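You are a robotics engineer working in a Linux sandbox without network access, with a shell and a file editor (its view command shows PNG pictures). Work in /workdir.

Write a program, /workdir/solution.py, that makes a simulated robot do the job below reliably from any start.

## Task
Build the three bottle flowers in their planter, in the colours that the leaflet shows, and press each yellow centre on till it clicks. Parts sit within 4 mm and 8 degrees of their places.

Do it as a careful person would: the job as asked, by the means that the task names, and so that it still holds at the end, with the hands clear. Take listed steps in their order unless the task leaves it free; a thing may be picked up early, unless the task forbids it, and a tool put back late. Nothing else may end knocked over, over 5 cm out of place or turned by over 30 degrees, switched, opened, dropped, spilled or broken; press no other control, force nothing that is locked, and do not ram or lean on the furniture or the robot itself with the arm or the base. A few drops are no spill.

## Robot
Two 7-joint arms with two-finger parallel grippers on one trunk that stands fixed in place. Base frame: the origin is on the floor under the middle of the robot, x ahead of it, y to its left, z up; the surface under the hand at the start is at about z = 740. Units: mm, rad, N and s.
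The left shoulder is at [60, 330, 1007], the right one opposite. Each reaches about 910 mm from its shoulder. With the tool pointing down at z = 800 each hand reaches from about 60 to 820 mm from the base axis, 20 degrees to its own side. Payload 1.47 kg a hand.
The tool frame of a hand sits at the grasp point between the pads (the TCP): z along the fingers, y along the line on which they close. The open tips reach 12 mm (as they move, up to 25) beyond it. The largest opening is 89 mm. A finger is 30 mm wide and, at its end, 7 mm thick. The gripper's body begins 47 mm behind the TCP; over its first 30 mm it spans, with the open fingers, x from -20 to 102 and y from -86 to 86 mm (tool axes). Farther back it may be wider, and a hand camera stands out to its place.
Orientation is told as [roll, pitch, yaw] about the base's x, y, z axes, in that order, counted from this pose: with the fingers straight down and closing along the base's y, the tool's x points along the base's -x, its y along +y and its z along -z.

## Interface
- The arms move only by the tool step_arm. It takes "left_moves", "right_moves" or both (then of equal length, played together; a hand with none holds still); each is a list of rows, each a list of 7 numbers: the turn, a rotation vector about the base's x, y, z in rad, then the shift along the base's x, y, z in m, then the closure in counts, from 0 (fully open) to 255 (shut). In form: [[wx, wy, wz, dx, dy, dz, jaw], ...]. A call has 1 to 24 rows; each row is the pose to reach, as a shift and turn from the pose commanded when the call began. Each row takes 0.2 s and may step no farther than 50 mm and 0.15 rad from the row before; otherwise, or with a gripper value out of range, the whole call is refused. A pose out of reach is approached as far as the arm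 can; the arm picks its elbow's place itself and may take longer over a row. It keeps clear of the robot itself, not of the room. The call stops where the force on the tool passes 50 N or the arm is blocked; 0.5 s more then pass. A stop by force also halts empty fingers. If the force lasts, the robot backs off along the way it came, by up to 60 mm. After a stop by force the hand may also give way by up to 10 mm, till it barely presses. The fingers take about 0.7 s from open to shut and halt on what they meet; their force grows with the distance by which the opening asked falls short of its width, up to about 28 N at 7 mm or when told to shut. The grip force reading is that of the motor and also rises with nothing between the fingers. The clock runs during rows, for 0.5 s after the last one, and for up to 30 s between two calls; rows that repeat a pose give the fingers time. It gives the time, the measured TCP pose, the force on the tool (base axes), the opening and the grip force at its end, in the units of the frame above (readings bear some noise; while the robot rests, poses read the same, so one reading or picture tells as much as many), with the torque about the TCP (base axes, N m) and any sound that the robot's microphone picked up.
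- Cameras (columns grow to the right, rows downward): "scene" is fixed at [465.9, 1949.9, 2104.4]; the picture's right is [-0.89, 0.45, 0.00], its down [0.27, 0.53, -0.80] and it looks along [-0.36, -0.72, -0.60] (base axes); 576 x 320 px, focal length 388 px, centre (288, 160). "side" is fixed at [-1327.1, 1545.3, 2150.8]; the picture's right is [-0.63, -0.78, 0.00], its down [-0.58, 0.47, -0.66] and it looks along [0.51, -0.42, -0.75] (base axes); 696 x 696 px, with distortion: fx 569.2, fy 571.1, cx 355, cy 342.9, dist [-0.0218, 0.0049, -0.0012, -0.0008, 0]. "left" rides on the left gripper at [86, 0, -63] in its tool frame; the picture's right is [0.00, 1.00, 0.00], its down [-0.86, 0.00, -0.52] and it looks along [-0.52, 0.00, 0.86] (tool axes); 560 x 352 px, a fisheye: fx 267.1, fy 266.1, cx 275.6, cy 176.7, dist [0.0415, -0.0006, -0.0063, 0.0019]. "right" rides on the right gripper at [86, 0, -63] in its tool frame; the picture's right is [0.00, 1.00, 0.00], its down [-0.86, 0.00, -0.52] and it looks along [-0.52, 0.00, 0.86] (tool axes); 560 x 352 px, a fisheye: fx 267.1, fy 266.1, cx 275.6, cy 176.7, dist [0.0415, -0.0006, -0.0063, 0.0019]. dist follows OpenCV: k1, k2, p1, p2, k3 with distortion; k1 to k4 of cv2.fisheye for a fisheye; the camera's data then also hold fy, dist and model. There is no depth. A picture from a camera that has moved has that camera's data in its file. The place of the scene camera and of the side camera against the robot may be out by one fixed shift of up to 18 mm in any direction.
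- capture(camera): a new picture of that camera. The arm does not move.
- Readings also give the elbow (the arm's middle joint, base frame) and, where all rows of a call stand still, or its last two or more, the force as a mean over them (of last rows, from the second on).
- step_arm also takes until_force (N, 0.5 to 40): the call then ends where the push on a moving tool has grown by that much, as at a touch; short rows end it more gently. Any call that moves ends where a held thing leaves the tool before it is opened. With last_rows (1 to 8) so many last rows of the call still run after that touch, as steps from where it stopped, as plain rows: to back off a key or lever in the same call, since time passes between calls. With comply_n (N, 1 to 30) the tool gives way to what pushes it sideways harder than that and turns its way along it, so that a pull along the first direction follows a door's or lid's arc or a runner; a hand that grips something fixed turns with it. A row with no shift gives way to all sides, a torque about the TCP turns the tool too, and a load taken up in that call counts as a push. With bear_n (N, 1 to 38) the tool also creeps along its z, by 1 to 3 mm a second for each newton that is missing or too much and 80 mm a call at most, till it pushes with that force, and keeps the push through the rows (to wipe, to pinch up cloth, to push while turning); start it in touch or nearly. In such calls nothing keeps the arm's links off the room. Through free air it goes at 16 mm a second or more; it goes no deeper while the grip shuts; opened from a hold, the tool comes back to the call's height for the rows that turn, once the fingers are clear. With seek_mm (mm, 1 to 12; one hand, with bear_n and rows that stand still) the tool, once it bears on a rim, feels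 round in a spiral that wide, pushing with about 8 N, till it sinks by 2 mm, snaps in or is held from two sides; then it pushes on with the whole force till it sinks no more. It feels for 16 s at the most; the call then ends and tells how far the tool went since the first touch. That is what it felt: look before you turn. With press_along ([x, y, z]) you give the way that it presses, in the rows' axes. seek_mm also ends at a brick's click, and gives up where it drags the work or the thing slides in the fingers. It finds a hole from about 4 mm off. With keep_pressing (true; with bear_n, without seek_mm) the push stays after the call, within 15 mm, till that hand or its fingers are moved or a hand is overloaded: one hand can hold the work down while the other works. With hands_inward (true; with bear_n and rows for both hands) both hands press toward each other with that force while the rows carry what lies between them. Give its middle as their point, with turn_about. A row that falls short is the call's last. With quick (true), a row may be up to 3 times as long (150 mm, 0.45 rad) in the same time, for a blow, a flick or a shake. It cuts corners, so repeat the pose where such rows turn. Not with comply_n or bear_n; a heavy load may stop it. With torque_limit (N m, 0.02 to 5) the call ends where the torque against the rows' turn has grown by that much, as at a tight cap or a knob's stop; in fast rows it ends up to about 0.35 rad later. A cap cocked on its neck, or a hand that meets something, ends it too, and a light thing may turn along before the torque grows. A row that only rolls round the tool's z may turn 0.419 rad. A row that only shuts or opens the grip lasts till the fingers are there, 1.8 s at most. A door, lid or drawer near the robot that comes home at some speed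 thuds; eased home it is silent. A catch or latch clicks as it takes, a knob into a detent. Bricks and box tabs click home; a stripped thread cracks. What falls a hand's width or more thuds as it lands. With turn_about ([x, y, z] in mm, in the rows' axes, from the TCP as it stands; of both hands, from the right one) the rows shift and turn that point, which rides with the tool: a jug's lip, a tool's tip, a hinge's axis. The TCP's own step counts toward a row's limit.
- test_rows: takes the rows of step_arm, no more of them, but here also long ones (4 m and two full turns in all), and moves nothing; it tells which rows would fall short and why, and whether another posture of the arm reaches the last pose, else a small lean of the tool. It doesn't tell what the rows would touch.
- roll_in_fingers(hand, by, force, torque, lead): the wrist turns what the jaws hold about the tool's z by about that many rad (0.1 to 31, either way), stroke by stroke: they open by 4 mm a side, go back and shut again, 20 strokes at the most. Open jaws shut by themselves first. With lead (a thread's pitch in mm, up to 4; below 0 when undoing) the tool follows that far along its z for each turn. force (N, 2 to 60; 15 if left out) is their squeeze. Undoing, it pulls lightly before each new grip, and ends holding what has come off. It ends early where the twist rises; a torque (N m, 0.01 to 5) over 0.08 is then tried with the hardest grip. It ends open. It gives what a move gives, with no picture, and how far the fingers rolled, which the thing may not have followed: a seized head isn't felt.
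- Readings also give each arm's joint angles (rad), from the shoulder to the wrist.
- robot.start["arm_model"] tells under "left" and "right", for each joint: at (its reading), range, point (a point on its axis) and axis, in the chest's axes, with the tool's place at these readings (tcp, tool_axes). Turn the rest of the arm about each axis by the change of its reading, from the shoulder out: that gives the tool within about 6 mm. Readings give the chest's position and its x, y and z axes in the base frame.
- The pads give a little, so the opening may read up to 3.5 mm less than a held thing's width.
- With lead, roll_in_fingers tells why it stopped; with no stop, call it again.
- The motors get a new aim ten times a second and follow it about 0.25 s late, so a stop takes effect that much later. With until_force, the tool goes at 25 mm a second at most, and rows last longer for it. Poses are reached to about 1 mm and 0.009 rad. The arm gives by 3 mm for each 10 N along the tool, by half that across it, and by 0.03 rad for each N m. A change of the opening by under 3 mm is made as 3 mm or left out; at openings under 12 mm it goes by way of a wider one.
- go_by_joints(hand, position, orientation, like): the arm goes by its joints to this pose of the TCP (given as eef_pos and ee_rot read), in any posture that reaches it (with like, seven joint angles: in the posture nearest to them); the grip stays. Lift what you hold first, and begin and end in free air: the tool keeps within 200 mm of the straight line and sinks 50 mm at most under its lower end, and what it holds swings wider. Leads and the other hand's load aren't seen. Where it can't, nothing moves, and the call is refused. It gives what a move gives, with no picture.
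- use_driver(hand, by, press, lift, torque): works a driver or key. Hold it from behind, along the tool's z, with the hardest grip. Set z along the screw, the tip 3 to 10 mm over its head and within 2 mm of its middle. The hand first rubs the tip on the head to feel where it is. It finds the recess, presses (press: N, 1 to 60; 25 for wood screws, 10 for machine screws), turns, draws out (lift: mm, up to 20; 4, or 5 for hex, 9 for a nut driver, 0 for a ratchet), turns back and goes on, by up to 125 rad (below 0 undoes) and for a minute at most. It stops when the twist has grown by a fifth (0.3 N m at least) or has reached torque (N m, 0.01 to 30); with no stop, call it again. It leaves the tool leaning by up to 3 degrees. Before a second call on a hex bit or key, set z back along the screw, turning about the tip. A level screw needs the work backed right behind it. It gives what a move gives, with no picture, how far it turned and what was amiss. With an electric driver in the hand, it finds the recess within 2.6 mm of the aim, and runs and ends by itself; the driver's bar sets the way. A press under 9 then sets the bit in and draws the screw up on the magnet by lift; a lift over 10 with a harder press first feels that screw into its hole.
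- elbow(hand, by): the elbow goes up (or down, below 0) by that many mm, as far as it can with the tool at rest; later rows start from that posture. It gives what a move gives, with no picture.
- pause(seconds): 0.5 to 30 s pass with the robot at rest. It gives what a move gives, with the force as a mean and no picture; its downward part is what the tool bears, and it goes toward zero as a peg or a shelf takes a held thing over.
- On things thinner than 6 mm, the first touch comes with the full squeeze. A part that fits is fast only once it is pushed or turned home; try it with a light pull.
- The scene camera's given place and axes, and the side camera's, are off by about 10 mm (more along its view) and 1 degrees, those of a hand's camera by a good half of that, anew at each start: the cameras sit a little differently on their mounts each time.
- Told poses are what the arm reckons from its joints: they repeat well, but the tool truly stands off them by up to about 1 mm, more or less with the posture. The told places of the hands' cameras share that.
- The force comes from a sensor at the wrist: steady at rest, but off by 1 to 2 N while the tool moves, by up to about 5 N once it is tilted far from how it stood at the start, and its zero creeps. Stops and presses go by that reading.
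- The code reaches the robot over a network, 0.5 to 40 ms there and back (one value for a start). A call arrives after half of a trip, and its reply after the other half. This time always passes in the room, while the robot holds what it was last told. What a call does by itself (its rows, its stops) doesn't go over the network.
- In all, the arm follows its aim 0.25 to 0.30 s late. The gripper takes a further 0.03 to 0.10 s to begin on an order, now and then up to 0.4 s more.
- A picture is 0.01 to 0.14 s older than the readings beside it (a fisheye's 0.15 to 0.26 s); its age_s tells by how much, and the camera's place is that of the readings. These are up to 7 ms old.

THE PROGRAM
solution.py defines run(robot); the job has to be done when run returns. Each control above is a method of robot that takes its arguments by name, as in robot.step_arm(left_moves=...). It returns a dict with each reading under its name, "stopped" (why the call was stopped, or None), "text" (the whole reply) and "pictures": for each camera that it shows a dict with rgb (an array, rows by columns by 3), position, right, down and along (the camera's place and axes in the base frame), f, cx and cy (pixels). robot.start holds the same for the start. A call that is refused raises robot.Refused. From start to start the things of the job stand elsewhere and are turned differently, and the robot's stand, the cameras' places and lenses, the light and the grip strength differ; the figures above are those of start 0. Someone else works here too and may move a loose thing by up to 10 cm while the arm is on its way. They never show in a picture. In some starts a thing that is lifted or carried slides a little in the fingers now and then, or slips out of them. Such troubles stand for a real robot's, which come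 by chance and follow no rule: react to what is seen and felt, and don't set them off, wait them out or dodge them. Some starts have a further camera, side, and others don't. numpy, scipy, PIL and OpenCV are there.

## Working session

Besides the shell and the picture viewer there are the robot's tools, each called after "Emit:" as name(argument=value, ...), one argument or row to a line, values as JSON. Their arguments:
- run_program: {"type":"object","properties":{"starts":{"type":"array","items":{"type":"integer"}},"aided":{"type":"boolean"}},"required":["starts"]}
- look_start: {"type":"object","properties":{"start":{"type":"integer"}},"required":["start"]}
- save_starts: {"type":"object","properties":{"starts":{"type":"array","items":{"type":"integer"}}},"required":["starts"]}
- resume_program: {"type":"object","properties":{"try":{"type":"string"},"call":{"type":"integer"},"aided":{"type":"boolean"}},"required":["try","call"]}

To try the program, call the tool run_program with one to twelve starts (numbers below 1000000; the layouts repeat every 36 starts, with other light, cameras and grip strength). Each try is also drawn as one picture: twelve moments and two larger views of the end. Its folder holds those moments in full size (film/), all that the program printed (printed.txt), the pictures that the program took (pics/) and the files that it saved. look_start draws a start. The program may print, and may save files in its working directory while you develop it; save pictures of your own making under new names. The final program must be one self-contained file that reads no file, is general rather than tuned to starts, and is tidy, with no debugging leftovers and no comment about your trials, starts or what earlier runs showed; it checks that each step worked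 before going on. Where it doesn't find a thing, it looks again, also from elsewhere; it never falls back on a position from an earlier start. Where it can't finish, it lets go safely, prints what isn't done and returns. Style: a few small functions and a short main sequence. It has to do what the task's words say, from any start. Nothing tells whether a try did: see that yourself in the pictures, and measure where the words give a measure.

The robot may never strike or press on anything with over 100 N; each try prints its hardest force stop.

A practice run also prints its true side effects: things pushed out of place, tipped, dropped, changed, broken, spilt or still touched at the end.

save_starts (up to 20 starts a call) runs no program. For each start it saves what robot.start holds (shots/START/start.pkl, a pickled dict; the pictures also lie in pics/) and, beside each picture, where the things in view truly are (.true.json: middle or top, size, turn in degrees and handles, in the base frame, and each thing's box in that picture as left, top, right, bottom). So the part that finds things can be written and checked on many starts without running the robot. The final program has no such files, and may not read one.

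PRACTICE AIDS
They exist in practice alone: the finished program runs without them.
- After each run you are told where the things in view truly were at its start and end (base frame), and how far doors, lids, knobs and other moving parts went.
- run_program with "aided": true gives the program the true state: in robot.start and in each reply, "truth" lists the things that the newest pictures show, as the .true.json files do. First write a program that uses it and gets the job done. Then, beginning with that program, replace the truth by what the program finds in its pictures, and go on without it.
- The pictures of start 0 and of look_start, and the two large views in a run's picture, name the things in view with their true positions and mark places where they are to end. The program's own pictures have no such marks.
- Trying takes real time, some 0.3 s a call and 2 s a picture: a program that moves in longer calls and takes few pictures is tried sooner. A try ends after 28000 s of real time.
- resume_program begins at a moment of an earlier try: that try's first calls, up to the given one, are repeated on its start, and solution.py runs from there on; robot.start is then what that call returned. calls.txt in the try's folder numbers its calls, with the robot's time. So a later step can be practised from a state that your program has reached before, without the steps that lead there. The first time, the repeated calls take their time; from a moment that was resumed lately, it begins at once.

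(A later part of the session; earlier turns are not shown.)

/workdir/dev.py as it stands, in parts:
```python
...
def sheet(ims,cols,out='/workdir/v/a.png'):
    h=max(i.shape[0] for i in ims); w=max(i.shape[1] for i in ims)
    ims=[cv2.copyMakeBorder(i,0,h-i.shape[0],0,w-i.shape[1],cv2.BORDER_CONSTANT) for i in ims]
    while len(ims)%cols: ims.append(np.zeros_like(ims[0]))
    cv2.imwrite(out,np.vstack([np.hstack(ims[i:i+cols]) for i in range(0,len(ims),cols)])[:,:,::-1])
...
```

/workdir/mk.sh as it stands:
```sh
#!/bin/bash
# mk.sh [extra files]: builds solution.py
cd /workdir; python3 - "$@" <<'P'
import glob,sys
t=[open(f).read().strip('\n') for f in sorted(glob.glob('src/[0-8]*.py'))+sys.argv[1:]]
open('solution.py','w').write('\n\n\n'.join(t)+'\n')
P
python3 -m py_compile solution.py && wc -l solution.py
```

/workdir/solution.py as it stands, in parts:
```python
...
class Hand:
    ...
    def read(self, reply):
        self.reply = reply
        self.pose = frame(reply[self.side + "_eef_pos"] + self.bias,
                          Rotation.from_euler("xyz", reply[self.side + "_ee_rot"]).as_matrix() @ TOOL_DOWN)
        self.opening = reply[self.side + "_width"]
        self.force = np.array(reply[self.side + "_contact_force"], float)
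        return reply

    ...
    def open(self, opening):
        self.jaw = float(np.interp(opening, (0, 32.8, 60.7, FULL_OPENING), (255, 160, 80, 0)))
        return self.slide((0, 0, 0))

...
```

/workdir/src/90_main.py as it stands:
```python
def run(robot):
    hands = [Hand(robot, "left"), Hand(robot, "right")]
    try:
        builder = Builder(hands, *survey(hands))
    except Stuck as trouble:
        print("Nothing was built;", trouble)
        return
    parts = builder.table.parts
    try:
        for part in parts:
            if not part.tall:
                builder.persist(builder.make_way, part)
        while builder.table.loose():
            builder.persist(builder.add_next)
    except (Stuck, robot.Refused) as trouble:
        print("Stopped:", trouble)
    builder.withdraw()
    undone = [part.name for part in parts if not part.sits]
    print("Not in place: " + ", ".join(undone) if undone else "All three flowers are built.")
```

```bash
cd /workdir && cat src/60_plan.py src/65_table.py; ./mk.sh src/90_main.py; python3 -m pyflakes solution.py 2>&1 | head
```

```text
# ---------------------------------------------------------------- room to move

BARRED = 100.0
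MARGINS = ((1, BARRED), (2, 3.0), (4, 1.0), (8, 0.3))  # cells of room beside the hand, and the cost of lacking them


def surface(xs, ys, zs, spacing):
    axes = [np.linspace(low, high, int(np.ceil((high - low) / spacing)) + 1) for low, high in (xs, ys, zs)]
    points = box(*axes)
    return points[((points == points.min(0)) | (points == points.max(0))).any(1)]


@lru_cache
def hand_points(opening):
    """Points on the outside of the gripper and its camera, in the tool's frame."""
    y, z = opening / 2, finger_advance(opening)
    finger = np.vstack([surface((-12, 12), (y, y + 7.3), (z - 30, z + 12), 6),
                        surface((-15, 15), (y, y + 7.3), (z - 30, z + 9), 6),
                        surface((-12, 12), (y + 7, y + 14), (z - 32, z - 1), 8),
                        surface((-20, 20), (y + 7, y + 26), (z - 45, z - 22), 9),
                        surface((-16, 16), (y + 26, y + 54), (-80, z - 38), 9)])
    return np.vstack([finger, finger * (1, -1, 1), surface((-29, 29), (-55, 55), (-95, -41), 10),
                      surface((-39, 39), (-55, 55), (-135, -95), 10), surface((-62, -39), (-24, 24), (-124, -72), 10),
                      surface((29, 114), (-27, 27), (-125, -74), 10), surface((70, 114), (-27, 27), (-74, -48), 10)])


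def cells(points):
    index = np.int32((points[..., :2] - GRID[0, 0]) / CELL + 0.5)
    return index[..., 0].clip(0, GRID.shape[0] - 1), index[..., 1].clip(0, GRID.shape[1] - 1)


def round_kernel(radius):
    return cv2.getStructuringElement(cv2.MORPH_ELLIPSE, (2 * radius + 1,) * 2)


def paint(heights, pieces):
    for piece in pieces:
        mask = np.zeros(heights.shape, np.uint8)
        cv2.fillConvexPoly(mask, cv2.convexHull(np.stack(cells(piece)[::-1], 1)), 1)
        np.maximum(heights, mask * np.float32(piece[:, 2].max()), out=heights)
    return heights


def strain(shoulder, poses):
    """The cost of tool poses to the arm: 0 if it is at ease, BARRED or more beyond its limits."""
    angles, wrist, _ = posture(shoulder, poses)
    span, aside = (np.linalg.norm((wrist - shoulder)[..., :axes], axis=-1) for axes in (3, 2))
    ends = np.array([wrist, poses[..., :3, 3], poses[..., :3, 3] - 247 * poses[..., :3, 2]])
    from_other_arm = np.linalg.norm((ends - shoulder * (1, -1, 1))[..., :2], axis=-1).min(0)
    limits = ((span, 570, FARTHEST), (span, 270, 180), (aside, 200, 110), (from_other_arm, 280, 205),
              (angles[..., 5], 0.6, 0.22), (angles[..., 5], 2.1, 2.55), (abs(angles[..., 4]), 1.1, 1.9),
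              (abs(angles[..., 6]), 1.2, 2.7), (-np.sign(shoulder[1]) * poses[..., 1, 3], 150, 340))
    used = np.array([(value - easy) / (limit - easy) for value, easy, limit in limits]).clip(0)
    return (used ** 2 + BARRED * (used > 1)).sum(0)


class Room:
    """The heights of everything on the table, against which poses of a hand are weighed."""

    def __init__(self, heights):
        self.levels = [cv2.dilate(heights, round_kernel(room)) for room, _ in MARGINS]

    def crowding(self, shoulder, poses, points):
        points = points @ np.swapaxes(poses[..., :3, :3], -1, -2) + poses[..., None, :3, 3]
        where = cells(points)
        cost = sum(price * (points[..., 2] < level[where]).any(-1) for level, (_, price) in zip(self.levels, MARGINS))
        cost += (self.levels[0][where] - points[..., 2]).max(-1, initial=0).clip(0, BARRED)
        _, wrist, elbow = posture(shoulder, poses)
        joints = [poses[..., :3, 3] - back * poses[..., :3, 2] for back in (160, 205, 247)]
        joints += [wrist + share * (elbow - wrist) for share in (0, 0.15, 0.3, 0.45, 0.6)]
        belly = np.stack(joints, -2)[..., None, :] + np.vstack([disc(40, -20, 0, 8), disc(22, -48, 0, 5)])
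        gap = (belly[..., 2] - self.levels[-1][cells(belly)]).min((-1, -2), initial=np.inf)
        return cost + BARRED * (gap < 5) + ramp(gap, 35, 5)

    def cost(self, hand, poses, points, lifted=None, base=0):
        """The cost of tool poses, which are approached from the `lifted` ones."""
        shoulder = hand.shoulder
        cost = base + np.maximum(strain(shoulder, poses), strain(shoulder, poses if lifted is None else lifted))
        for pose in hand.failures:
            cost += 3 * ramp(turned(poses, pose) + np.linalg.norm((poses - pose)[..., :3, 3], axis=-1) / 100, 1.2, 0.3)
        free = np.flatnonzero(cost < BARRED)
        cost += 2 * BARRED * (cost >= BARRED)
        for batch in np.array_split(free, len(free) // 200 + 1):
            cost.flat[batch] += self.crowding(shoulder, poses.reshape(-1, 4, 4)[batch], points)
        return cost

    def hides(self, point, eyes):
        """For each eye, whether something stands between it and the point."""
        sight = point + (eyes - point)[:, None] * np.linspace(0.15, 1, 40)[:, None]
        return (sight[..., 2] < self.levels[2][cells(sight)]).any(1)

    def route(self, hand, goal, points, gap):
        """Goals that lead up, across and down, no higher than it takes to pass `gap` over everything.

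        Also tells whether the arm can follow them easily. There are no goals if every way would hit something.
        """
        best = np.inf, [], False
        for height in np.arange(max(hand.pose[2, 3], goal[2, 3]), 1300, 25):
            goals = [within_reach(hand.shoulder, moved(end, UP * (level - end[2, 3])))
                     for end, level in ((hand.pose, height), (goal, height), (goal, min(height, goal[2, 3] + 130)))]
            legs = [np.array(hand.path(start, end, 30)) for start, end in zip((hand.pose, *goals), (*goals, goal))]
            legs[2:] = [np.vstack(legs[2:])]
            strains = [strain(hand.shoulder, leg).max() for leg in legs]
            crowding = [self.crowding(hand.shoulder, shifted(leg, -UP * sink), points).max()
                        for leg, sink in zip(legs, (0, gap, 0))]
            cost = height / 200 + sum(strains) + 3 * sum(crowding)
            if cost < best[0] and max(crowding[1:]) < BARRED:
                best = cost, goals + [goal], max(strains) < BARRED
            if best[0] < height / 200 + 0.6:
                break
        return best[1:]


def within_reach(shoulder, pose, spare=8):
    for _ in range(4):
        arm = posture(shoulder, pose)[1] - shoulder
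        pose = moved(pose, -unit(arm * (1, 1, 0)) * max(0, np.linalg.norm(arm) - FARTHEST + spare))
    return pose


def grip_pose(width, heading, lean):
    """The tool's pose with the lower corner of the fingertips at height 0 and the pads beside the z axis."""
    pose, tip = tool_pose((0, 0, 0), heading, lean), 12 + finger_advance(width)
    pad = apply(pose, (-6 * np.clip(lean / 0.3, -1, 1), 0, tip - 6))
    corner = (tip - 3) * np.cos(lean) + 12 * abs(np.sin(lean)) + 3
    return moved(pose, (-pad[0], -pad[1], corner))


def touching(pose, point):
    """The tool's pose, shifted so that the lowest part of its shut fingertips is at this point."""
    points = apply(pose, hand_points(0))
    return moved(pose, point - points[points[:, 2] < points[:, 2].min() + 1].mean(0))


def lean_in_hand(held):
    """The tool's lean when a part that is held like this stands upright."""
    return np.arctan2(held[0, 2], -held[2, 2])


def setting_down(part, lay, held, opening):
    """The tool's pose that has the held part as nearly upright as a level top at the origin allows, and its cost.

    A tall part that would not stay standing is laid down as it lay.
    """
    lean, best = lean_in_hand(held), (None, np.inf)
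    for allowed in np.linspace(np.clip(lean, -1.3, 1.3), 0, 20):
        pose = frame(rotation=held[:3, :3].T @ turn([0, allowed - lean, 0]))
        low, lowest = (apply(pose, points)[:, 2].min() for points in (apply(held, part.corners), hand_points(opening)))
        drop = max(0, low - lowest + 1)
        cost = abs(allowed - lean) + drop / 25
        if cost < best[1]:
            best = moved(pose, (*-part.middle(pose @ held)[:2], drop - low)), cost
    if part.kind is STEM_KIND or part.tall and best[1] > 0.08:
        return moved(lay, UP * part.kind.width / 2 - part.middle(lay)) @ inverse(held), 2.5
    return best


def way_out(poses):
    """The most upward direction in which open fingers come off a part."""
    return unit(UP - poses[..., :3, 1] * poses[..., 2:3, 1])


def turned(poses, other):
    """A measure of how far poses are turned from another: 1.4 for each radian."""
    return np.linalg.norm((poses - other)[..., :3, :3], axis=(-1, -2))


def shifted(poses, shifts):
    poses = np.array(poses)
    poses[..., :3, 3] += shifts
    return poses
# ---------------------------------------------------------------- the work table

HEADINGS = np.arange(60) * np.pi / 30
LEANS = {-0.55: 4, -0.35: 3, -0.2: 2, 0: 0.5, 0.15: 0.15, 0.3: 0, 0.45: 0, 0.6: 0.15, 0.75: 0.6, 0.9: 3}  # and costs
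LOW_LEANS = np.arange(-0.45, 1, 0.15)  # as far as the hand can lean with its fingertips on the table


@lru_cache
def all_grips(kind):
    """The ways to hold a standing part, in its frame, by lean and heading."""
    return shifted([[grip_pose(kind.width, heading, lean) for heading in HEADINGS] for lean in LEANS], UP * kind.grip)


def grip_prices(kind):
    on_corner = 0.5 + 0.5 * np.cos(8 * HEADINGS)  # the sleeve has eight faces and rolls if gripped between them
    return np.array([*LEANS.values()])[:, None] + on_corner * (kind is SLEEVE_KIND)


def cheapest(poses, costs):
    return poses[np.unravel_index(costs.argmin(), costs.shape)]


def sections(part):
    """The outlines on which the fingers can close when a part has fallen."""
    heights = {STEM_KIND: (110, 95, 130, 80, 145, 50, 20), SLEEVE_KIND: (58, 68, 50, -5)}.get(part.kind)
    return [apply(part.pose, points) for points in
            ([disc(part.kind.width / 2, height, corners=60) for height in heights] if heights else [part.corners])]


def contacts(points, axis, heading):
    """How much askew level fingers meet an outline round this axis, and the middle between where they meet it."""
    across = turn(UP * heading)[:, 1]
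    near, far = (points[side > side.max() - 0.3].mean(0) for side in (points @ across, -points @ across))
    return max(np.linalg.norm(np.cross(unit(far - near), across)), abs(axis @ across)), (near + far) / 2


def pressing_spots(part):
    """Places on a lying part where the flat of the fingertips gets a hold on it; the first, its middle, is best."""
    top = part.middle() + UP * (part.kind.width if part.tall else part.height) / 2
    if part.tall:
        along = part.pose[:3, 2] * (1, 1, 0)
        others = [top + along * part.height * x + np.cross(along, UP) * y for x in (-0.25, 0, 0.25) for y in (-4, 4)]
    elif part.kind.period:
        others = apply(part.pose, disc(0.55 * part.radius, part.height / 2, 0, round(2 * np.pi / part.kind.period)))
    else:
        others = top + disc(0.4 * part.radius, 0, corners=8)
    return np.vstack([top, others])


def yaws_of(kind):
    """The turns against the planter in which a part looks as in the leaflet."""
    return kind.yaw + np.arange(0, 2 * np.pi - 0.01, kind.period or HEADINGS[1])


class Table:
    """What is known of the planter, the fixtures and the parts."""

    def __init__(self, planter, leaflet, wood, parts):
        self.planter, self.leaflet, self.wood, self.parts = planter, leaflet, wood, parts
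        self.boards = np.zeros(wood.shape, np.uint8)
        stems = np.array([part.pose[:3, 3] for part in parts if part.kind is STEM_KIND])
        line = np.linalg.svd(stems - stems.mean(0))[2][0]
        fixtures = [apply(upright(stems.mean(0), np.arctan2(line[1], line[0])), RACK_BAR)]
        fixtures += [SLEEVE_PEG + part.pose[:3, 3] for part in parts if part.kind is SLEEVE_KIND]
        for contour in cv2.findContours(np.uint8(wood > 0.6), cv2.RETR_EXTERNAL, cv2.CHAIN_APPROX_SIMPLE)[0]:
            if cv2.contourArea(contour) * CELL ** 2 > 150 ** 2:
                middle, _, angle = outline = cv2.minAreaRect(contour)
                cv2.fillConvexPoly(self.boards, np.int32(np.round(cv2.boxPoints(outline))), 1)
                board = upright([*GRID[0, 0] + np.flip(middle) * CELL, TABLE], wrap(-np.radians(angle), np.pi / 2))
                if np.linalg.norm(board[:3, 3] - stems.mean(0)) > 250:
                    fixtures += [apply(board, peg) for peg in RING_PEGS]
        self.ground = paint(np.float32(TABLE + 9 * self.boards), fixtures + [apply(leaflet, slab) for slab in EASEL])
        wall = np.clip(max(planter[1, 3] - PLANTER_TO_WALL, stems[:, 1].mean() - RACK_TO_WALL), GRID[0, 0, 1], -600)
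        self.ground[GRID[..., 1] <= wall] = np.float32(2000)
        self.between = cv2.fillConvexPoly(0 * self.boards, cv2.convexHull(cv2.findNonZero(self.boards)), 1)

    def pieces(self, without=()):
        return [piece for part in self.parts if part.pose is not None and part not in without
                for piece in pieces_of(part.shape, part.pose)]

    def heights(self, without=(), extra=()):
        return paint(self.ground.copy(), [*pieces_of(PLANTER, self.planter), *self.pieces(without), *extra])

    def room(self, without=(), extra=()):
        return Room(self.heights(without, extra))

    def loose(self):
        return self.flower(None)

    def flower(self, pot):
        return [part for part in self.parts if part.pot == pot]

    def on_pot(self, pot, height, yaw=0.0):
        return self.planter @ upright((POTS[pot][0], 0, POTS[pot][1] + height), yaw)

    def built(self, last):
        """The pieces of all three flowers as they will stand once this kind of part is on them."""
        return [piece for kind in KINDS[:KINDS.index(last) + 1] for pot in range(3)
                for piece in pieces_of(kind.shape(""), self.on_pot(pot, kind.seat, kind.yaw))]

    def move_planter(self, pose):
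        for part in self.parts:
            if part.pot is not None:
                part.pose = pose @ inverse(self.planter) @ part.pose
        self.planter = pose

    def resting_place(self, hand, part, held, level, opening, room):
        """The easiest tool pose that is `level` over a free place between or on the boards."""
        heights, resting = self.heights(), level @ held
        flat = cv2.dilate(heights, None) == cv2.erode(heights, None)
        bare = self.between & flat & (heights == TABLE + 9 * self.boards)
        clear = cv2.distanceTransform(np.uint8(bare), cv2.DIST_L2, 5) * CELL
        spots = np.dstack([GRID, heights])[::10, ::10][clear[::10, ::10] > 15]
        places = np.array([[upright(spot, yaw) for yaw in HEADINGS[::5]] for spot in spots])
        spare = np.array([[clear[cells(apply(place @ resting, part.skin))].min() for place in row] for row in places])
        prices = 2 * ramp(spare, 60, 0) ** 2 + BARRED * (spare < CELL)
        prices += np.linalg.norm(spots - self.planter[:3, 3], axis=1)[:, None] / 1000
        costs = room.cost(hand, shifted(places @ level, UP * 2), hand_points(opening), base=prices)
        if tilt_of(resting) > 0.9:
            costs += self.retaking_costs(hand, part, resting, places, room, BARRED * (costs >= BARRED)).clip(0, 20) / 4
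        return cheapest(places, costs) @ level

    def retaking_costs(self, hand, part, resting, places, room, base):
        """For each place where a part may be laid down, the cost of a grasp there that lets it be set upright."""
        laid = copy(part)
        laid.pose = moved(resting, UP * TABLE)
        grasps, costs = self.fallen_grasps(laid)
        costs += self.onward_costs(hand, laid, grasps, None)
        costs += [abs(lean_in_hand(held)) for held in inverse(grasps) @ laid.pose]
        grasps, points = shifted(grasps, UP * (3 - TABLE)), hand_points(laid.play())
        return np.min([room.cost(hand, places @ grasps[best], points, base=base + costs[best])
                       for best in np.argsort(costs)[:4]], 0)

    def best_drag(self, hand, part):
        """The cost, tool pose and shift with which shut fingertips on top of a part draw it into the open."""
        heights, room, skin = self.heights([part]), self.room([part]), apply(part.pose, part.skin)
        clutter = np.clip(heights - skin[:, 2].min(), 0, 60) + 15 * (1 - self.between)
        clutter = cv2.GaussianBlur(clutter, (0, 0), 25 / CELL)
        tools = [touching(tool_pose((0, 0, 0), heading, lean) @ upright((0, 0, 0), roll), 0)
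                 for heading in HEADINGS[::2] for lean in (0.15, 0.4, 0.65, 0.9) for roll in (0, -0.8, 0.8, -1.6, 1.6)]
        prices = 6.0 * (np.arange(len(tools) * len(pressing_spots(part))) >= len(tools))
        tools = np.vstack([shifted(tools, spot) for spot in pressing_spots(part)])
        likely = np.argsort(room.cost(hand, shifted(tools, UP * 2), hand_points(0), base=prices))[:60]
        tools, prices, ways = tools[likely], prices[likely], []
        for shift in np.vstack([disc(length, 0, corners=12) for length in (45, 90)]):
            steps = shift * np.linspace(0, 1, 7)[:, None]
            caught = np.clip(heights[cells(skin + steps[:, None])] - skin[:, 2] - 3, 0, 10).mean(1)
            costs = np.max([room.cost(hand, shifted(tools, step + UP * 2), hand_points(0), base=prices)
                            for step in steps[::2]], 0)
            cost = costs.min() + 20 * (caught.max() - caught[0]) + clutter[cells(skin + shift)].mean()
            ways.append((cost, tools[costs.argmin()], shift))
        return min(ways, key=lambda way: way[0])

    def fallen_grasps(self, part):
        """Tool poses from above in which the fingers close squarely on a fallen part, with their costs."""
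        grasps, costs, axis = [], [], part.pose[:3, 2]
        for points in sections(part):
            ways = [(*contacts(points, axis, heading), heading) for heading in HEADINGS + np.arctan2(axis[1], axis[0])]
            for skew, point, heading in sorted(ways, key=lambda way: way[0])[:2 if part.tall else 24]:
                point[2] = np.clip(self.ground[cells(point)] + 1, point[2] - 8, point[2] - 1.5)
                grasps += [moved(grip_pose(part.width(), heading, lean), point) for lean in LOW_LEANS]
                costs += [min((skew / 0.08) ** 2, 20)] * len(LOW_LEANS)
        return np.array(grasps), np.array(costs)

    def picks(self, hand, part, room):
        """Tool poses to grip a part with where it is, each a little higher if it lacks room, and their costs."""
        if part.fallen():
            grasps, base = self.fallen_grasps(part)
        else:
            grasps, base = part.pose @ all_grips(part.kind), grip_prices(part.kind)
        costs = np.full(base.shape, BARRED)
        for lift, price in ((0, 0), (3, 1), (3, 4), (3, 12)):
            grasps = shifted(grasps, UP * lift * (costs >= BARRED)[..., None])
            lifted = shifted(grasps, way_out(grasps) * part.kind.draw)
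            costs = np.minimum(costs, room.cost(hand, grasps, hand_points(part.play()), lifted,
                                                base + price + BARRED * (costs < BARRED)))
        return grasps, costs

    def best_grasp(self, hand, part, pot, stay=0.0):
        """The cost and pose of the grasp that is easiest here and afterwards; `stay` is the price of turning."""
        grasps, costs = self.picks(hand, part, self.room([part]))
        costs += self.onward_costs(hand, part, grasps, pot) + stay * turned(grasps, hand.pose)
        return costs.min(), cheapest(grasps, costs)

    def best_regrasp(self, hand, part, pot, seat):
        """The cost and pose of the easiest grasp with which a part on its flower is brought to its seat."""
        grips = all_grips(part.kind)
        costs = grip_prices(part.kind) + 0.1 * turned(part.pose @ grips, hand.pose)
        costs += sum(self.place_costs(hand, part, pot, pose @ grips) for pose in (part.pose, seat))
        return costs.min(), part.pose @ cheapest(grips, costs)

    def place_costs(self, hand, part, pot, poses):
        lifted = shifted(poses, UP * (part.kind.mouth - part.kind.seat + 12))
        return self.room(self.flower(pot) + [part]).cost(hand, poses, hand_points(part.kind.play), lifted)

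    def onward_costs(self, hand, part, grasps, pot):
        """For each grasp, the cost of going on to this pot, or with no pot, of setting the part down upright."""
        kind = part.kind
        if not part.fallen():
            costs = 0 * grasps[..., 0, 0] if pot is None else \
                self.place_costs(hand, part, pot, self.on_pot(pot, kind.seat, kind.yaw) @ all_grips(kind))
            ways = len(yaws_of(kind))
            return np.tile(costs.reshape(len(LEANS), ways, -1).min(1), ways)
        if kind is STEM_KIND and pot is not None:
            seats = np.array([self.on_pot(pot, kind.seat, yaw) for yaw in HEADINGS[::2]])
            return self.place_costs(hand, part, pot, seats[:, None] @ inverse(part.pose) @ grasps).min(0)
        if kind is STEM_KIND or pot is not None:
            return np.full(len(grasps), 0 if pot is None else BARRED)
        return np.array([4 * setting_down(part, part.pose, inverse(grasp) @ part.pose, part.play())[1]
                         for grasp in grasps])
1795 solution.py
python3.13: No module named pyflakes
```

```bash
cd /workdir && python3 - <<'P'
import ast,re,collections
s=open('solution.py').read(); t=ast.parse(s)
names=[]
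for n in ast.walk(t):
    if isinstance(n,(ast.FunctionDef,ast.ClassDef)): names.append(n.name)
for n in t.body:
    if isinstance(n,ast.Assign):
        for x in ast.walk(n.targets[0]):
            if isinstance(x,ast.Name): names.append(x.id)
    if isinstance(n,(ast.Import,ast.ImportFrom)): names+=[a.asname or a.name for a in n.names]
print('unused:',[n for n in names if len(re.findall(r'\b'+n+r'\b',s))<2])
print('longest line',max(map(len,s.split('\n'))), 'open(' , re.findall(r'(?<![\.\w])open\(.*',s), 'truth' in s, 'pickle' in s)
P
tail -22 solution.py
```

```text
unused: []
longest line 120 open( ['open(self, opening):'] False False
                return self.travel(home_of(self.hand))


def run(robot):
    hands = [Hand(robot, "left"), Hand(robot, "right")]
    try:
        builder = Builder(hands, *survey(hands))
    except Stuck as trouble:
        print("Nothing was built;", trouble)
        return
    parts = builder.table.parts
    try:
        for part in parts:
            if not part.tall:
                builder.persist(builder.make_way, part)
        while builder.table.loose():
            builder.persist(builder.add_next)
    except (Stuck, robot.Refused) as trouble:
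        print("Stopped:", trouble)
    builder.withdraw()
    undone = [part.name for part in parts if not part.sits]
    print("Not in place: " + ", ".join(undone) if undone else "All three flowers are built.")
```

Emit:
run_program(
  starts=[148,149,150,151,152,153,154,155],
)

```text
start 148: the program ran to its end; ended at 865 s after 501 calls; force stops 0; side effects: none; picture: runs/034_start148/film.png
truly, at the start (base frame, mm): plaster planter middle [669.0, -24.0, 780.0], turned -82.0 degrees; flower stem middle [528.0, -411.0, 826.0], turned -93.0 degrees; leaf sleeve middle [525.0, -329.0, 787.0], turned -93.0 degrees; large petal ring middle [843.0, 294.0, 749.0], turned -29.0 degrees; small petal ring middle [690.0, 234.0, 758.0], turned -66.0 degrees; flower stem middle [613.0, -415.0, 826.0], turned -93.0 degrees; leaf sleeve middle [617.0, -333.0, 787.0], turned -93.0 degrees; large petal ring middle [482.0, 349.0, 751.0], turned -39.0 degrees; small petal ring middle [676.0, 472.0, 749.0], turned 162.0 degrees; flower stem middle [698.0, -419.0, 826.0], turned -93.0 degrees; leaf sleeve middle [709.0, -337.0, 787.0], turned -93.0 degrees; large petal ring middle [587.0, 234.0, 759.0], turned -10.0 degrees; small petal ring middle [534.0, 73.0, 749.0], turned 125.0 degrees; flower centre middle [680.0, -493.0, 747.0], turned 57.0 degrees; flower centre middle [657.0, -336.0, 756.0], turned -62.0 degrees; flower centre middle [570.0, -551.0, 747.0], turned 11.0 degrees
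truly, at the end (base frame, mm): plaster planter middle [669.0, -24.0, 780.0], turned -82.0 degrees; flower stem middle [668.0, -24.0, 867.0], turned -92.0 degrees; leaf sleeve middle [683.0, -118.0, 824.0], turned -58.0 degrees; large petal ring middle [657.0, 70.0, 885.0], turned -21.0 degrees; small petal ring middle [655.0, 69.0, 904.0], turned -125.0 degrees; flower stem middle [682.0, -117.0, 833.0], turned -91.0 degrees; leaf sleeve middle [669.0, -25.0, 858.0], turned -58.0 degrees; large petal ring middle [669.0, -25.0, 905.0], turned 158.0 degrees; small petal ring middle [668.0, -23.0, 924.0], turned 91.0 degrees; flower stem middle [656.0, 69.0, 847.0], turned -46.0 degrees; leaf sleeve middle [657.0, 68.0, 838.0], turned -58.0 degrees; large petal ring middle [682.0, -116.0, 871.0], turned 37.0 degrees; small petal ring middle [680.0, -116.0, 890.0], turned 164.0 degrees; flower centre middle [657.0, 70.0, 921.0], turned 58.0 degrees; flower centre middle [682.0, -116.0, 907.0], turned -60.0 degrees; flower centre middle [668.0, -24.0, 941.0], turned 12.0 degrees
All three flowers are built.

start 149: the program ran to its end; ended at 865 s after 520 calls; force stops 0; side effects: none; picture: runs/034_start149/film.png
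truly, at the start (base frame, mm): plaster planter middle [549.0, -74.0, 780.0], turned -90.0 degrees; flower stem middle [442.0, -458.0, 826.0], turned -96.0 degrees; leaf sleeve middle [443.0, -375.0, 787.0], turned -96.0 degrees; large petal ring middle [674.0, 329.0, 758.0], turned 101.0 degrees; small petal ring middle [395.0, -86.0, 749.0], turned 30.0 degrees; flower stem middle [526.0, -466.0, 826.0], turned -96.0 degrees; leaf sleeve middle [534.0, -384.0, 787.0], turned -96.0 degrees; large petal ring middle [504.0, 376.0, 752.0], turned -36.0 degrees; small petal ring middle [718.0, 212.0, 750.0], turned 0.0 degrees; flower stem middle [611.0, -474.0, 826.0], turned -96.0 degrees; leaf sleeve middle [626.0, -393.0, 787.0], turned -96.0 degrees; large petal ring middle [404.0, 94.0, 751.0], turned 179.0 degrees; small petal ring middle [642.0, 88.0, 758.0], turned -6.0 degrees; flower centre middle [680.0, -152.0, 747.0], turned -6.0 degrees; flower centre middle [437.0, 3.0, 747.0], turned -141.0 degrees; flower centre middle [559.0, -302.0, 756.0], turned 82.0 degrees
truly, at the end (base frame, mm): plaster planter middle [549.0, -74.0, 780.0], turned -90.0 degrees; flower stem middle [550.0, -74.0, 867.0], turned -57.0 degrees; leaf sleeve middle [550.0, -169.0, 824.0], turned -65.0 degrees; large petal ring middle [551.0, 20.0, 885.0], turned 90.0 degrees; small petal ring middle [551.0, 21.0, 904.0], turned 83.0 degrees; flower stem middle [549.0, -168.0, 833.0], turned -77.0 degrees; leaf sleeve middle [550.0, 19.0, 838.0], turned -65.0 degrees; large petal ring middle [550.0, -74.0, 905.0], turned -30.0 degrees; small petal ring middle [552.0, -73.0, 924.0], turned 12.0 degrees; flower stem middle [550.0, 20.0, 847.0], turned -77.0 degrees; leaf sleeve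 middle [550.0, -75.0, 858.0], turned -65.0 degrees; large petal ring middle [550.0, -168.0, 871.0], turned 90.0 degrees; small petal ring middle [552.0, -168.0, 890.0], turned 11.0 degrees; flower centre middle [550.0, -74.0, 941.0], turned -13.0 degrees; flower centre middle [550.0, 20.0, 921.0], turned -145.0 degrees; flower centre middle [550.0, -168.0, 907.0], turned 81.0 degrees
Going on after a setback: the fingers missed the yellow centre
All three flowers are built.

start 150: the program ran to its end; ended at 929 s after 533 calls; force stops 0; side effects: none; picture: runs/034_start150/film.png
truly, at the start (base frame, mm): plaster planter middle [616.0, -4.0, 780.0], turned -80.0 degrees; flower stem middle [534.0, -400.0, 826.0], turned -92.0 degrees; leaf sleeve middle [529.0, -318.0, 787.0], turned -92.0 degrees; large petal ring middle [813.0, 372.0, 749.0], turned -174.0 degrees; small petal ring middle [557.0, 352.0, 758.0], turned 12.0 degrees; flower stem middle [619.0, -403.0, 826.0], turned -92.0 degrees; leaf sleeve middle [621.0, -321.0, 787.0], turned -92.0 degrees; large petal ring middle [481.0, 530.0, 749.0], turned -94.0 degrees; small petal ring middle [559.0, 256.0, 758.0], turned -28.0 degrees; flower stem middle [704.0, -405.0, 826.0], turned -92.0 degrees; leaf sleeve middle [713.0, -323.0, 787.0], turned -92.0 degrees; large petal ring middle [476.0, 103.0, 749.0], turned 66.0 degrees; small petal ring middle [729.0, 130.0, 749.0], turned -165.0 degrees; flower centre middle [637.0, -185.0, 756.0], turned 144.0 degrees; flower centre middle [747.0, -64.0, 747.0], turned -80.0 degrees; flower centre middle [683.0, -235.0, 756.0], turned -114.0 degrees
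truly, at the end (base frame, mm): plaster planter middle [616.0, -4.0, 780.0], turned -80.0 degrees; flower stem middle [617.0, -4.0, 867.0], turned -87.0 degrees; leaf sleeve middle [634.0, -97.0, 824.0], turned -54.0 degrees; large petal ring middle [600.0, 89.0, 885.0], turned -141.0 degrees; small petal ring middle [601.0, 87.0, 904.0], turned -50.0 degrees; flower stem middle [633.0, -96.0, 833.0], turned -88.0 degrees; leaf sleeve middle [617.0, -4.0, 858.0], turned -54.0 degrees; large petal ring middle [617.0, -3.0, 905.0], turned -80.0 degrees; small petal ring middle [616.0, -4.0, 924.0], turned -122.0 degrees; flower stem middle [599.0, 88.0, 847.0], turned -86.0 degrees; leaf sleeve middle [600.0, 87.0, 838.0], turned -55.0 degrees; large petal ring middle [633.0, -96.0, 871.0], turned 103.0 degrees; small petal ring middle [631.0, -96.0, 890.0], turned 166.0 degrees; flower centre middle [600.0, 88.0, 921.0], turned 130.0 degrees; flower centre middle [617.0, -3.0, 941.0], turned 39.0 degrees; flower centre middle [633.0, -96.0, 907.0], turned -115.0 degrees
Going on after a setback: the white small ring is not where it was
All three flowers are built.

start 151: the program ran to its end; ended at 917 s after 540 calls; force stops 0; side effects: none; picture: runs/034_start151/film.png
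truly, at the start (base frame, mm): plaster planter middle [651.0, 40.0, 780.0], turned -102.0 degrees; flower stem middle [583.0, -355.0, 826.0], turned -84.0 degrees; leaf sleeve middle [567.0, -274.0, 787.0], turned -84.0 degrees; large petal ring middle [669.0, 391.0, 758.0], turned -88.0 degrees; small petal ring middle [616.0, 230.0, 758.0], turned 113.0 degrees; flower stem middle [667.0, -346.0, 826.0], turned -84.0 degrees; leaf sleeve middle [659.0, -265.0, 787.0], turned -84.0 degrees; large petal ring middle [489.0, 425.0, 755.0], turned 123.0 degrees; small petal ring middle [770.0, 302.0, 758.0], turned -105.0 degrees; flower stem middle [752.0, -337.0, 826.0], turned -84.0 degrees; leaf sleeve middle [750.0, -255.0, 787.0], turned -84.0 degrees; large petal ring middle [740.0, 580.0, 749.0], turned 157.0 degrees; small petal ring middle [480.0, 129.0, 749.0], turned -169.0 degrees; flower centre middle [490.0, -22.0, 747.0], turned 114.0 degrees; flower centre middle [540.0, 24.0, 747.0], turned -95.0 degrees; flower centre middle [488.0, -246.0, 747.0], turned 48.0 degrees
truly, at the end (base frame, mm): plaster planter middle [651.0, 40.0, 780.0], turned -102.0 degrees; flower stem middle [631.0, -52.0, 833.0], turned -88.0 degrees; leaf sleeve middle [671.0, 130.0, 838.0], turned -77.0 degrees; large petal ring middle [671.0, 132.0, 885.0], turned 19.0 degrees; small petal ring middle [670.0, 133.0, 904.0], turned 144.0 degrees; flower stem middle [650.0, 40.0, 867.0], turned -83.0 degrees; leaf sleeve middle [631.0, -53.0, 824.0], turned -76.0 degrees; large petal ring middle [651.0, 39.0, 905.0], turned 137.0 degrees; small petal ring middle [649.0, 39.0, 924.0], turned -144.0 degrees; flower stem middle [671.0, 132.0, 847.0], turned -21.0 degrees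; leaf sleeve middle [650.0, 39.0, 858.0], turned -77.0 degrees; large petal ring middle [631.0, -52.0, 871.0], turned -162.0 degrees; small petal ring middle [629.0, -53.0, 890.0], turned -144.0 degrees; flower centre middle [650.0, 40.0, 941.0], turned 54.0 degrees; flower centre middle [671.0, 132.0, 921.0], turned -42.0 degrees; flower centre middle [631.0, -52.0, 907.0], turned 47.0 degrees
Going on after a setback: the purple large ring is not where it was
All three flowers are built.

start 152: the program ran to its end; ended at 917 s after 527 calls; force stops 0; side effects: none; picture: runs/034_start152/film.png
truly, at the start (base frame, mm): plaster planter middle [489.0, -102.0, 780.0], turned -85.0 degrees; flower stem middle [405.0, -495.0, 826.0], turned -90.0 degrees; leaf sleeve middle [398.0, -413.0, 787.0], turned -90.0 degrees; large petal ring middle [691.0, 220.0, 749.0], turned -43.0 degrees; small petal ring middle [509.0, 346.0, 749.0], turned 24.0 degrees; flower stem middle [490.0, -495.0, 826.0], turned -90.0 degrees; leaf sleeve middle [490.0, -413.0, 787.0], turned -90.0 degrees; large petal ring middle [313.0, 256.0, 750.0], turned 31.0 degrees; small petal ring middle [597.0, -87.0, 749.0], turned -2.0 degrees; flower stem middle [575.0, -495.0, 826.0], turned -90.0 degrees; leaf sleeve middle [582.0, -413.0, 787.0], turned -90.0 degrees; large petal ring middle [483.0, 255.0, 758.0], turned -92.0 degrees; small petal ring middle [478.0, 126.0, 758.0], turned -92.0 degrees; flower centre middle [346.0, -110.0, 747.0], turned -48.0 degrees; flower centre middle [398.0, -604.0, 747.0], turned -88.0 degrees; flower centre middle [783.0, -401.0, 747.0], turned 110.0 degrees
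truly, at the end (base frame, mm): plaster planter middle [489.0, -102.0, 780.0], turned -85.0 degrees; flower stem middle [489.0, -102.0, 867.0], turned -94.0 degrees; leaf sleeve middle [497.0, -197.0, 824.0], turned -61.0 degrees; large petal ring middle [482.0, -8.0, 885.0], turned -85.0 degrees; small petal ring middle [483.0, -7.0, 904.0], turned 17.0 degrees; flower stem middle [496.0, -196.0, 833.0], turned -70.0 degrees; leaf sleeve middle [489.0, -103.0, 858.0], turned -60.0 degrees; large petal ring middle [489.0, -102.0, 905.0], turned -25.0 degrees; small petal ring middle [491.0, -101.0, 924.0], turned 17.0 degrees; leaf sleeve middle [482.0, -9.0, 838.0], turned -61.0 degrees; large petal ring middle [497.0, -195.0, 871.0], turned -85.0 degrees; small petal ring middle [496.0, -197.0, 890.0], turned -127.0 degrees; flower centre middle [482.0, -8.0, 921.0], turned -31.0 degrees; flower centre middle [497.0, -196.0, 907.0], turned -88.0 degrees; flower centre middle [489.0, -102.0, 941.0], turned 138.0 degrees; flower second parts board middle [490.0, -400.0, 756.0], turned -90.0 degrees
Going on after a setback: the fingers missed the yellow centre
All three flowers are built.

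start 153: the program ran to its end; ended at 826 s after 486 calls; force stops 0; side effects: none; picture: runs/034_start153/film.png
truly, at the start (base frame, mm): plaster planter middle [535.0, -3.0, 780.0], turned -83.0 degrees; flower stem middle [427.0, -423.0, 826.0], turned -88.0 degrees; leaf sleeve middle [417.0, -341.0, 787.0], turned -88.0 degrees; large petal ring middle [847.0, 285.0, 749.0], turned -20.0 degrees; small petal ring middle [411.0, 232.0, 758.0], turned -23.0 degrees; flower stem middle [512.0, -420.0, 826.0], turned -88.0 degrees; leaf sleeve middle [509.0, -338.0, 787.0], turned -88.0 degrees; large petal ring middle [414.0, 439.0, 758.0], turned 34.0 degrees; small petal ring middle [545.0, 195.0, 758.0], turned -58.0 degrees; flower stem middle [597.0, -416.0, 826.0], turned -88.0 degrees; leaf sleeve middle [600.0, -334.0, 787.0], turned -88.0 degrees; large petal ring middle [529.0, 385.0, 758.0], turned -91.0 degrees; small petal ring middle [431.0, 119.0, 749.0], turned -101.0 degrees; flower centre middle [717.0, -146.0, 747.0], turned -176.0 degrees; flower centre middle [642.0, -19.0, 747.0], turned 96.0 degrees; flower centre middle [775.0, -318.0, 747.0], turned -29.0 degrees
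truly, at the end (base frame, mm): plaster planter middle [535.0, -3.0, 780.0], turned -83.0 degrees; flower stem middle [547.0, -96.0, 833.0], turned -69.0 degrees; leaf sleeve middle [547.0, -97.0, 824.0], turned -58.0 degrees; large petal ring middle [524.0, 89.0, 885.0], turned -83.0 degrees; small petal ring middle [525.0, 88.0, 904.0], turned -53.0 degrees; flower stem middle [536.0, -4.0, 867.0], turned -55.0 degrees; leaf sleeve middle [536.0, -4.0, 858.0], turned -59.0 degrees; large petal ring middle [536.0, -4.0, 905.0], turned 37.0 degrees; small petal ring middle [537.0, -5.0, 924.0], turned -53.0 degrees; flower stem middle [524.0, 90.0, 847.0], turned -59.0 degrees; leaf sleeve middle [525.0, 89.0, 838.0], turned -58.0 degrees; large petal ring middle [548.0, -96.0, 871.0], turned -143.0 degrees; small petal ring middle [547.0, -97.0, 890.0], turned -126.0 degrees; flower centre middle [548.0, -96.0, 907.0], turned -175.0 degrees; flower centre middle [536.0, -4.0, 941.0], turned 97.0 degrees; flower centre middle [524.0, 89.0, 921.0], turned -16.0 degrees
All three flowers are built.

start 154: the program ran to its end; ended at 1014 s after 584 calls; force stops 0; side effects: none; picture: runs/034_start154/film.png
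truly, at the start (base frame, mm): plaster planter middle [626.0, -66.0, 780.0], turned -76.0 degrees; flower stem middle [577.0, -472.0, 826.0], turned -88.0 degrees; leaf sleeve middle [567.0, -390.0, 787.0], turned -88.0 degrees; large petal ring middle [847.0, 239.0, 749.0], turned 92.0 degrees; small petal ring middle [534.0, 428.0, 749.0], turned 119.0 degrees; flower stem middle [662.0, -468.0, 826.0], turned -88.0 degrees; leaf sleeve middle [659.0, -386.0, 787.0], turned -88.0 degrees; large petal ring middle [503.0, 311.0, 758.0], turned 76.0 degrees; small petal ring middle [442.0, 221.0, 749.0], turned 71.0 degrees; flower stem middle [747.0, -465.0, 826.0], turned -88.0 degrees; leaf sleeve middle [750.0, -382.0, 787.0], turned -88.0 degrees; large petal ring middle [726.0, 464.0, 749.0], turned 103.0 degrees; small petal ring middle [761.0, 40.0, 749.0], turned 113.0 degrees; flower centre middle [484.0, 11.0, 747.0], turned -135.0 degrees; flower centre middle [741.0, -179.0, 747.0], turned -144.0 degrees; flower centre middle [461.0, -291.0, 747.0], turned -32.0 degrees
truly, at the end (base frame, mm): plaster planter middle [626.0, -66.0, 780.0], turned -76.0 degrees; flower stem middle [649.0, -157.0, 833.0], turned -59.0 degrees; leaf sleeve middle [627.0, -67.0, 858.0], turned -50.0 degrees; large petal ring middle [603.0, 26.0, 885.0], turned 105.0 degrees; small petal ring middle [604.0, 27.0, 904.0], turned 24.0 degrees; flower stem middle [626.0, -66.0, 867.0], turned -89.0 degrees; leaf sleeve middle [650.0, -158.0, 824.0], turned -50.0 degrees; large petal ring middle [626.0, -66.0, 905.0], turned -15.0 degrees; small petal ring middle [626.0, -64.0, 924.0], turned 98.0 degrees; flower stem middle [603.0, 25.0, 847.0], turned -65.0 degrees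; leaf sleeve middle [603.0, 25.0, 838.0], turned -50.0 degrees; large petal ring middle [649.0, -157.0, 871.0], turned 166.0 degrees; small petal ring middle [649.0, -156.0, 890.0], turned 99.0 degrees; flower centre middle [626.0, -66.0, 941.0], turned -94.0 degrees; flower centre middle [649.0, -157.0, 907.0], turned -165.0 degrees; flower centre middle [603.0, 26.0, 921.0], turned 11.0 degrees
All three flowers are built.

start 155: the program ran to its end; ended at 986 s after 578 calls; force stops 0; side effects: none; picture: runs/034_start155/film.png
truly, at the start (base frame, mm): plaster planter middle [504.0, -78.0, 780.0], turned -89.0 degrees; flower stem middle [400.0, -499.0, 826.0], turned -89.0 degrees; leaf sleeve middle [391.0, -417.0, 787.0], turned -89.0 degrees; large petal ring middle [376.0, -29.0, 749.0], turned 24.0 degrees; small petal ring middle [621.0, 52.0, 749.0], turned 105.0 degrees; flower stem middle [485.0, -497.0, 826.0], turned -89.0 degrees; leaf sleeve middle [483.0, -415.0, 787.0], turned -89.0 degrees; large petal ring middle [385.0, 332.0, 758.0], turned 108.0 degrees; small petal ring middle [638.0, 353.0, 750.0], turned -171.0 degrees; flower stem middle [570.0, -495.0, 826.0], turned -89.0 degrees; leaf sleeve middle [575.0, -413.0, 787.0], turned -89.0 degrees; large petal ring middle [363.0, 143.0, 758.0], turned -133.0 degrees; small petal ring middle [537.0, 372.0, 749.0], turned 140.0 degrees; flower centre middle [739.0, -407.0, 747.0], turned -174.0 degrees; flower centre middle [401.0, -190.0, 747.0], turned 52.0 degrees; flower centre middle [626.0, -153.0, 747.0], turned -29.0 degrees
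truly, at the end (base frame, mm): plaster planter middle [504.0, -78.0, 780.0], turned -89.0 degrees; flower stem middle [502.0, 16.0, 847.0], turned -29.0 degrees; leaf sleeve middle [506.0, -173.0, 824.0], turned -63.0 degrees; large petal ring middle [502.0, 16.0, 885.0], turned 29.0 degrees; small petal ring middle [503.0, 18.0, 904.0], turned 82.0 degrees; flower stem middle [506.0, -172.0, 833.0], turned -56.0 degrees; leaf sleeve middle [502.0, 15.0, 838.0], turned -62.0 degrees; large petal ring middle [503.0, -77.0, 905.0], turned 31.0 degrees; small petal ring middle [502.0, -76.0, 924.0], turned 157.0 degrees; flower stem middle [503.0, -78.0, 867.0], turned 150.0 degrees; leaf sleeve middle [504.0, -79.0, 858.0], turned -64.0 degrees; large petal ring middle [507.0, -172.0, 871.0], turned -88.0 degrees; small petal ring middle [508.0, -171.0, 890.0], turned 13.0 degrees; flower centre middle [503.0, -77.0, 941.0], turned -148.0 degrees; flower centre middle [502.0, 16.0, 921.0], turned 54.0 degrees; flower centre middle [506.0, -172.0, 907.0], turned -69.0 degrees
Going on after a setback: the green stem has slipped out of the fingers
All three flowers are built.
```

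```bash
cd /workdir; cp solution.py keep/final_v8.py; head -5 runs/034_start149/calls.txt | cut -c1-250; ls runs/034_start149/pics | tail -50 | tr '\n' ' '; cat show.py; awk 'NR>400' runs/034_start149/calls.txt | cut -c1-110 | head -130
```

```text
1 1.4 s step_arm
2 4.7 s go_by_joints
3 6.2 s step_arm
4 10.2 s go_by_joints
5 11.3 s step_arm
452_left.json 452_left.png 455_left.json 455_left.png 458_left.json 458_left.png 462_left.json 462_left.png 475_right.json 475_right.png 478_right.json 478_right.png 484_right.json 484_right.png 487_right.json 487_right.png 489_right.json 489_right.png 492_right.json 492_right.png 502_right.json 502_right.png 507_right.json 507_right.png 509_right.json 509_right.png 514_right.json 514_right.png 518_right.json 518_right.png 520_right.json 520_right.png 522_right.json 522_right.png 532_right.json 532_right.png 542_left.json 542_left.png 544_left.json 544_left.png 550_left.json 550_left.png 553_left.json 553_left.png 555_left.json 555_left.png 557_left.json 557_left.png 567_left.json 567_left.png # show.py run idx... : sheet of pictures
import sys,pickle,cv2,numpy as np
S=pickle.load(open(f'runs/{sys.argv[1]}/shots.pkl','rb'))
ims=[]
for i in map(int,sys.argv[2:]):
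    im=np.ascontiguousarray(S[i]['pic']['rgb'][...,::-1]).copy(); cv2.putText(im,str(i)+' '+S[i]['name'][-30:],(5,18),0,.5,(0,255,255),1); ims.append(im)
n=2 if len(ims)<=4 else 3
while len(ims)%n: ims.append(ims[0]*0)
cv2.imwrite('v/a.png',np.vstack([np.hstack(ims[k:k+n]) for k in range(0,len(ims),n)]))
401 679.9 s step_arm
402 682.0 s step_arm
403 682.0 s capture
404 684.7 s step_arm
405 686.4 s step_arm
406 686.4 s capture
407 691.2 s step_arm
408 692.9 s step_arm
409 692.9 s capture
410 695.3 s step_arm
411 696.9 s step_arm
412 696.9 s capture
413 699.3 s step_arm
414 701.2 s step_arm
415 702.3 s step_arm
416 702.3 s capture
417 709.5 s step_arm
418 710.8 s step_arm
419 712.1 s step_arm
420 714.5 s go_by_joints
421 716.6 s step_arm
422 718.3 s step_arm
423 720.6 s step_arm
424 722.3 s step_arm
425 724.2 s step_arm
426 726.3 s step_arm
427 727.4 s step_arm
428 727.4 s capture
429 729.4 s step_arm
430 730.5 s step_arm
431 730.5 s capture
432 733.2 s step_arm
433 734.3 s step_arm
434 737.0 s step_arm
435 738.3 s step_arm
436 740.5 s step_arm
437 740.5 s capture
438 742.5 s step_arm
439 744.6 s step_arm
440 744.6 s capture
441 746.6 s step_arm
442 746.6 s capture
443 748.7 s step_arm
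444 748.7 s capture
445 750.1 s step_arm
446 753.6 s step_arm
447 755.6 s step_arm
448 757.1 s step_arm
449 758.4 s step_arm
450 759.7 s step_arm
451 761.4 s step_arm
452 762.7 s step_arm
453 764.5 s step_arm
454 764.5 s capture
455 769.5 s step_arm
456 771.6 s step_arm
457 773.3 s step_arm
458 774.4 s step_arm
459 774.4 s capture
460 776.5 s step_arm
461 776.5 s capture
462 779.2 s step_arm
463 782.0 s step_arm
464 783.3 s step_arm
465 785.4 s step_arm
466 785.4 s capture
467 787.6 s step_arm
468 789.3 s step_arm
469 789.3 s capture
470 791.4 s step_arm
471 791.4 s capture
472 793.5 s step_arm
473 793.5 s capture
474 795.0 s step_arm
475 798.3 s step_arm
476 800.2 s step_arm
477 801.7 s step_arm
478 803.0 s step_arm
479 804.3 s step_arm
480 806.0 s step_arm
481 807.4 s step_arm
482 809.1 s step_arm
483 809.1 s capture
484 812.0 s step_arm
485 813.9 s step_arm
486 815.0 s step_arm
487 816.6 s step_arm
488 818.8 s step_arm
489 819.8 s elbow
490 821.7 s step_arm
491 822.8 s elbow
492 825.1 s step_arm
493 825.1 s capture
494 827.1 s step_arm
495 827.2 s capture
496 829.6 s step_arm
497 832.3 s step_arm
498 833.9 s step_arm
499 836.0 s step_arm
500 836.0 s capture
501 838.1 s step_arm
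502 839.5 s step_arm
503 839.5 s capture
504 841.6 s step_arm
505 841.6 s capture
506 843.7 s step_arm
507 843.7 s capture
508 845.1 s step_arm
509 848.4 s step_arm
510 850.3 s step_arm
511 851.8 s step_arm
512 853.1 s step_arm
513 854.4 s step_arm
514 856.1 s step_arm
515 857.5 s step_arm
516 859.2 s step_arm
517 859.2 s capture
518 861.2 s step_arm
519 863.1 s step_arm
520 864.8 s step_arm
```

```bash
cd /workdir && cat > sheet.py <<'P'
# sheet.py run first count [cols]: sheet of the program's pictures by order (negative = from the end)
import sys,glob,cv2,numpy as np
fs=sorted(glob.glob(f'runs/{sys.argv[1]}/pics/*.png')); fs=[f for f in fs if '/000_' not in f]
a=int(sys.argv[2]); fs=fs[a:][:int(sys.argv[3])]; n=int(sys.argv[4]) if len(sys.argv)>4 else 4
ims=[]
for f in fs:
    im=cv2.resize(cv2.imread(f),(420,264),interpolation=cv2.INTER_AREA); cv2.putText(im,f.split('/')[-1],(5,18),0,.5,(0,255,255),1); ims.append(im)
while len(ims)%n: ims.append(ims[0]*0)
cv2.imwrite(sys.argv[5] if len(sys.argv)>5 else 'v/a.png',np.vstack([np.hstack(ims[k:k+n]) for k in range(0,len(ims),n)]))
P
python3 sheet.py 034_start149 -30 16 4 v/a.png; python3 sheet.py 034_start152 -30 24 4 v/b.png
```

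```text
(no output)
```

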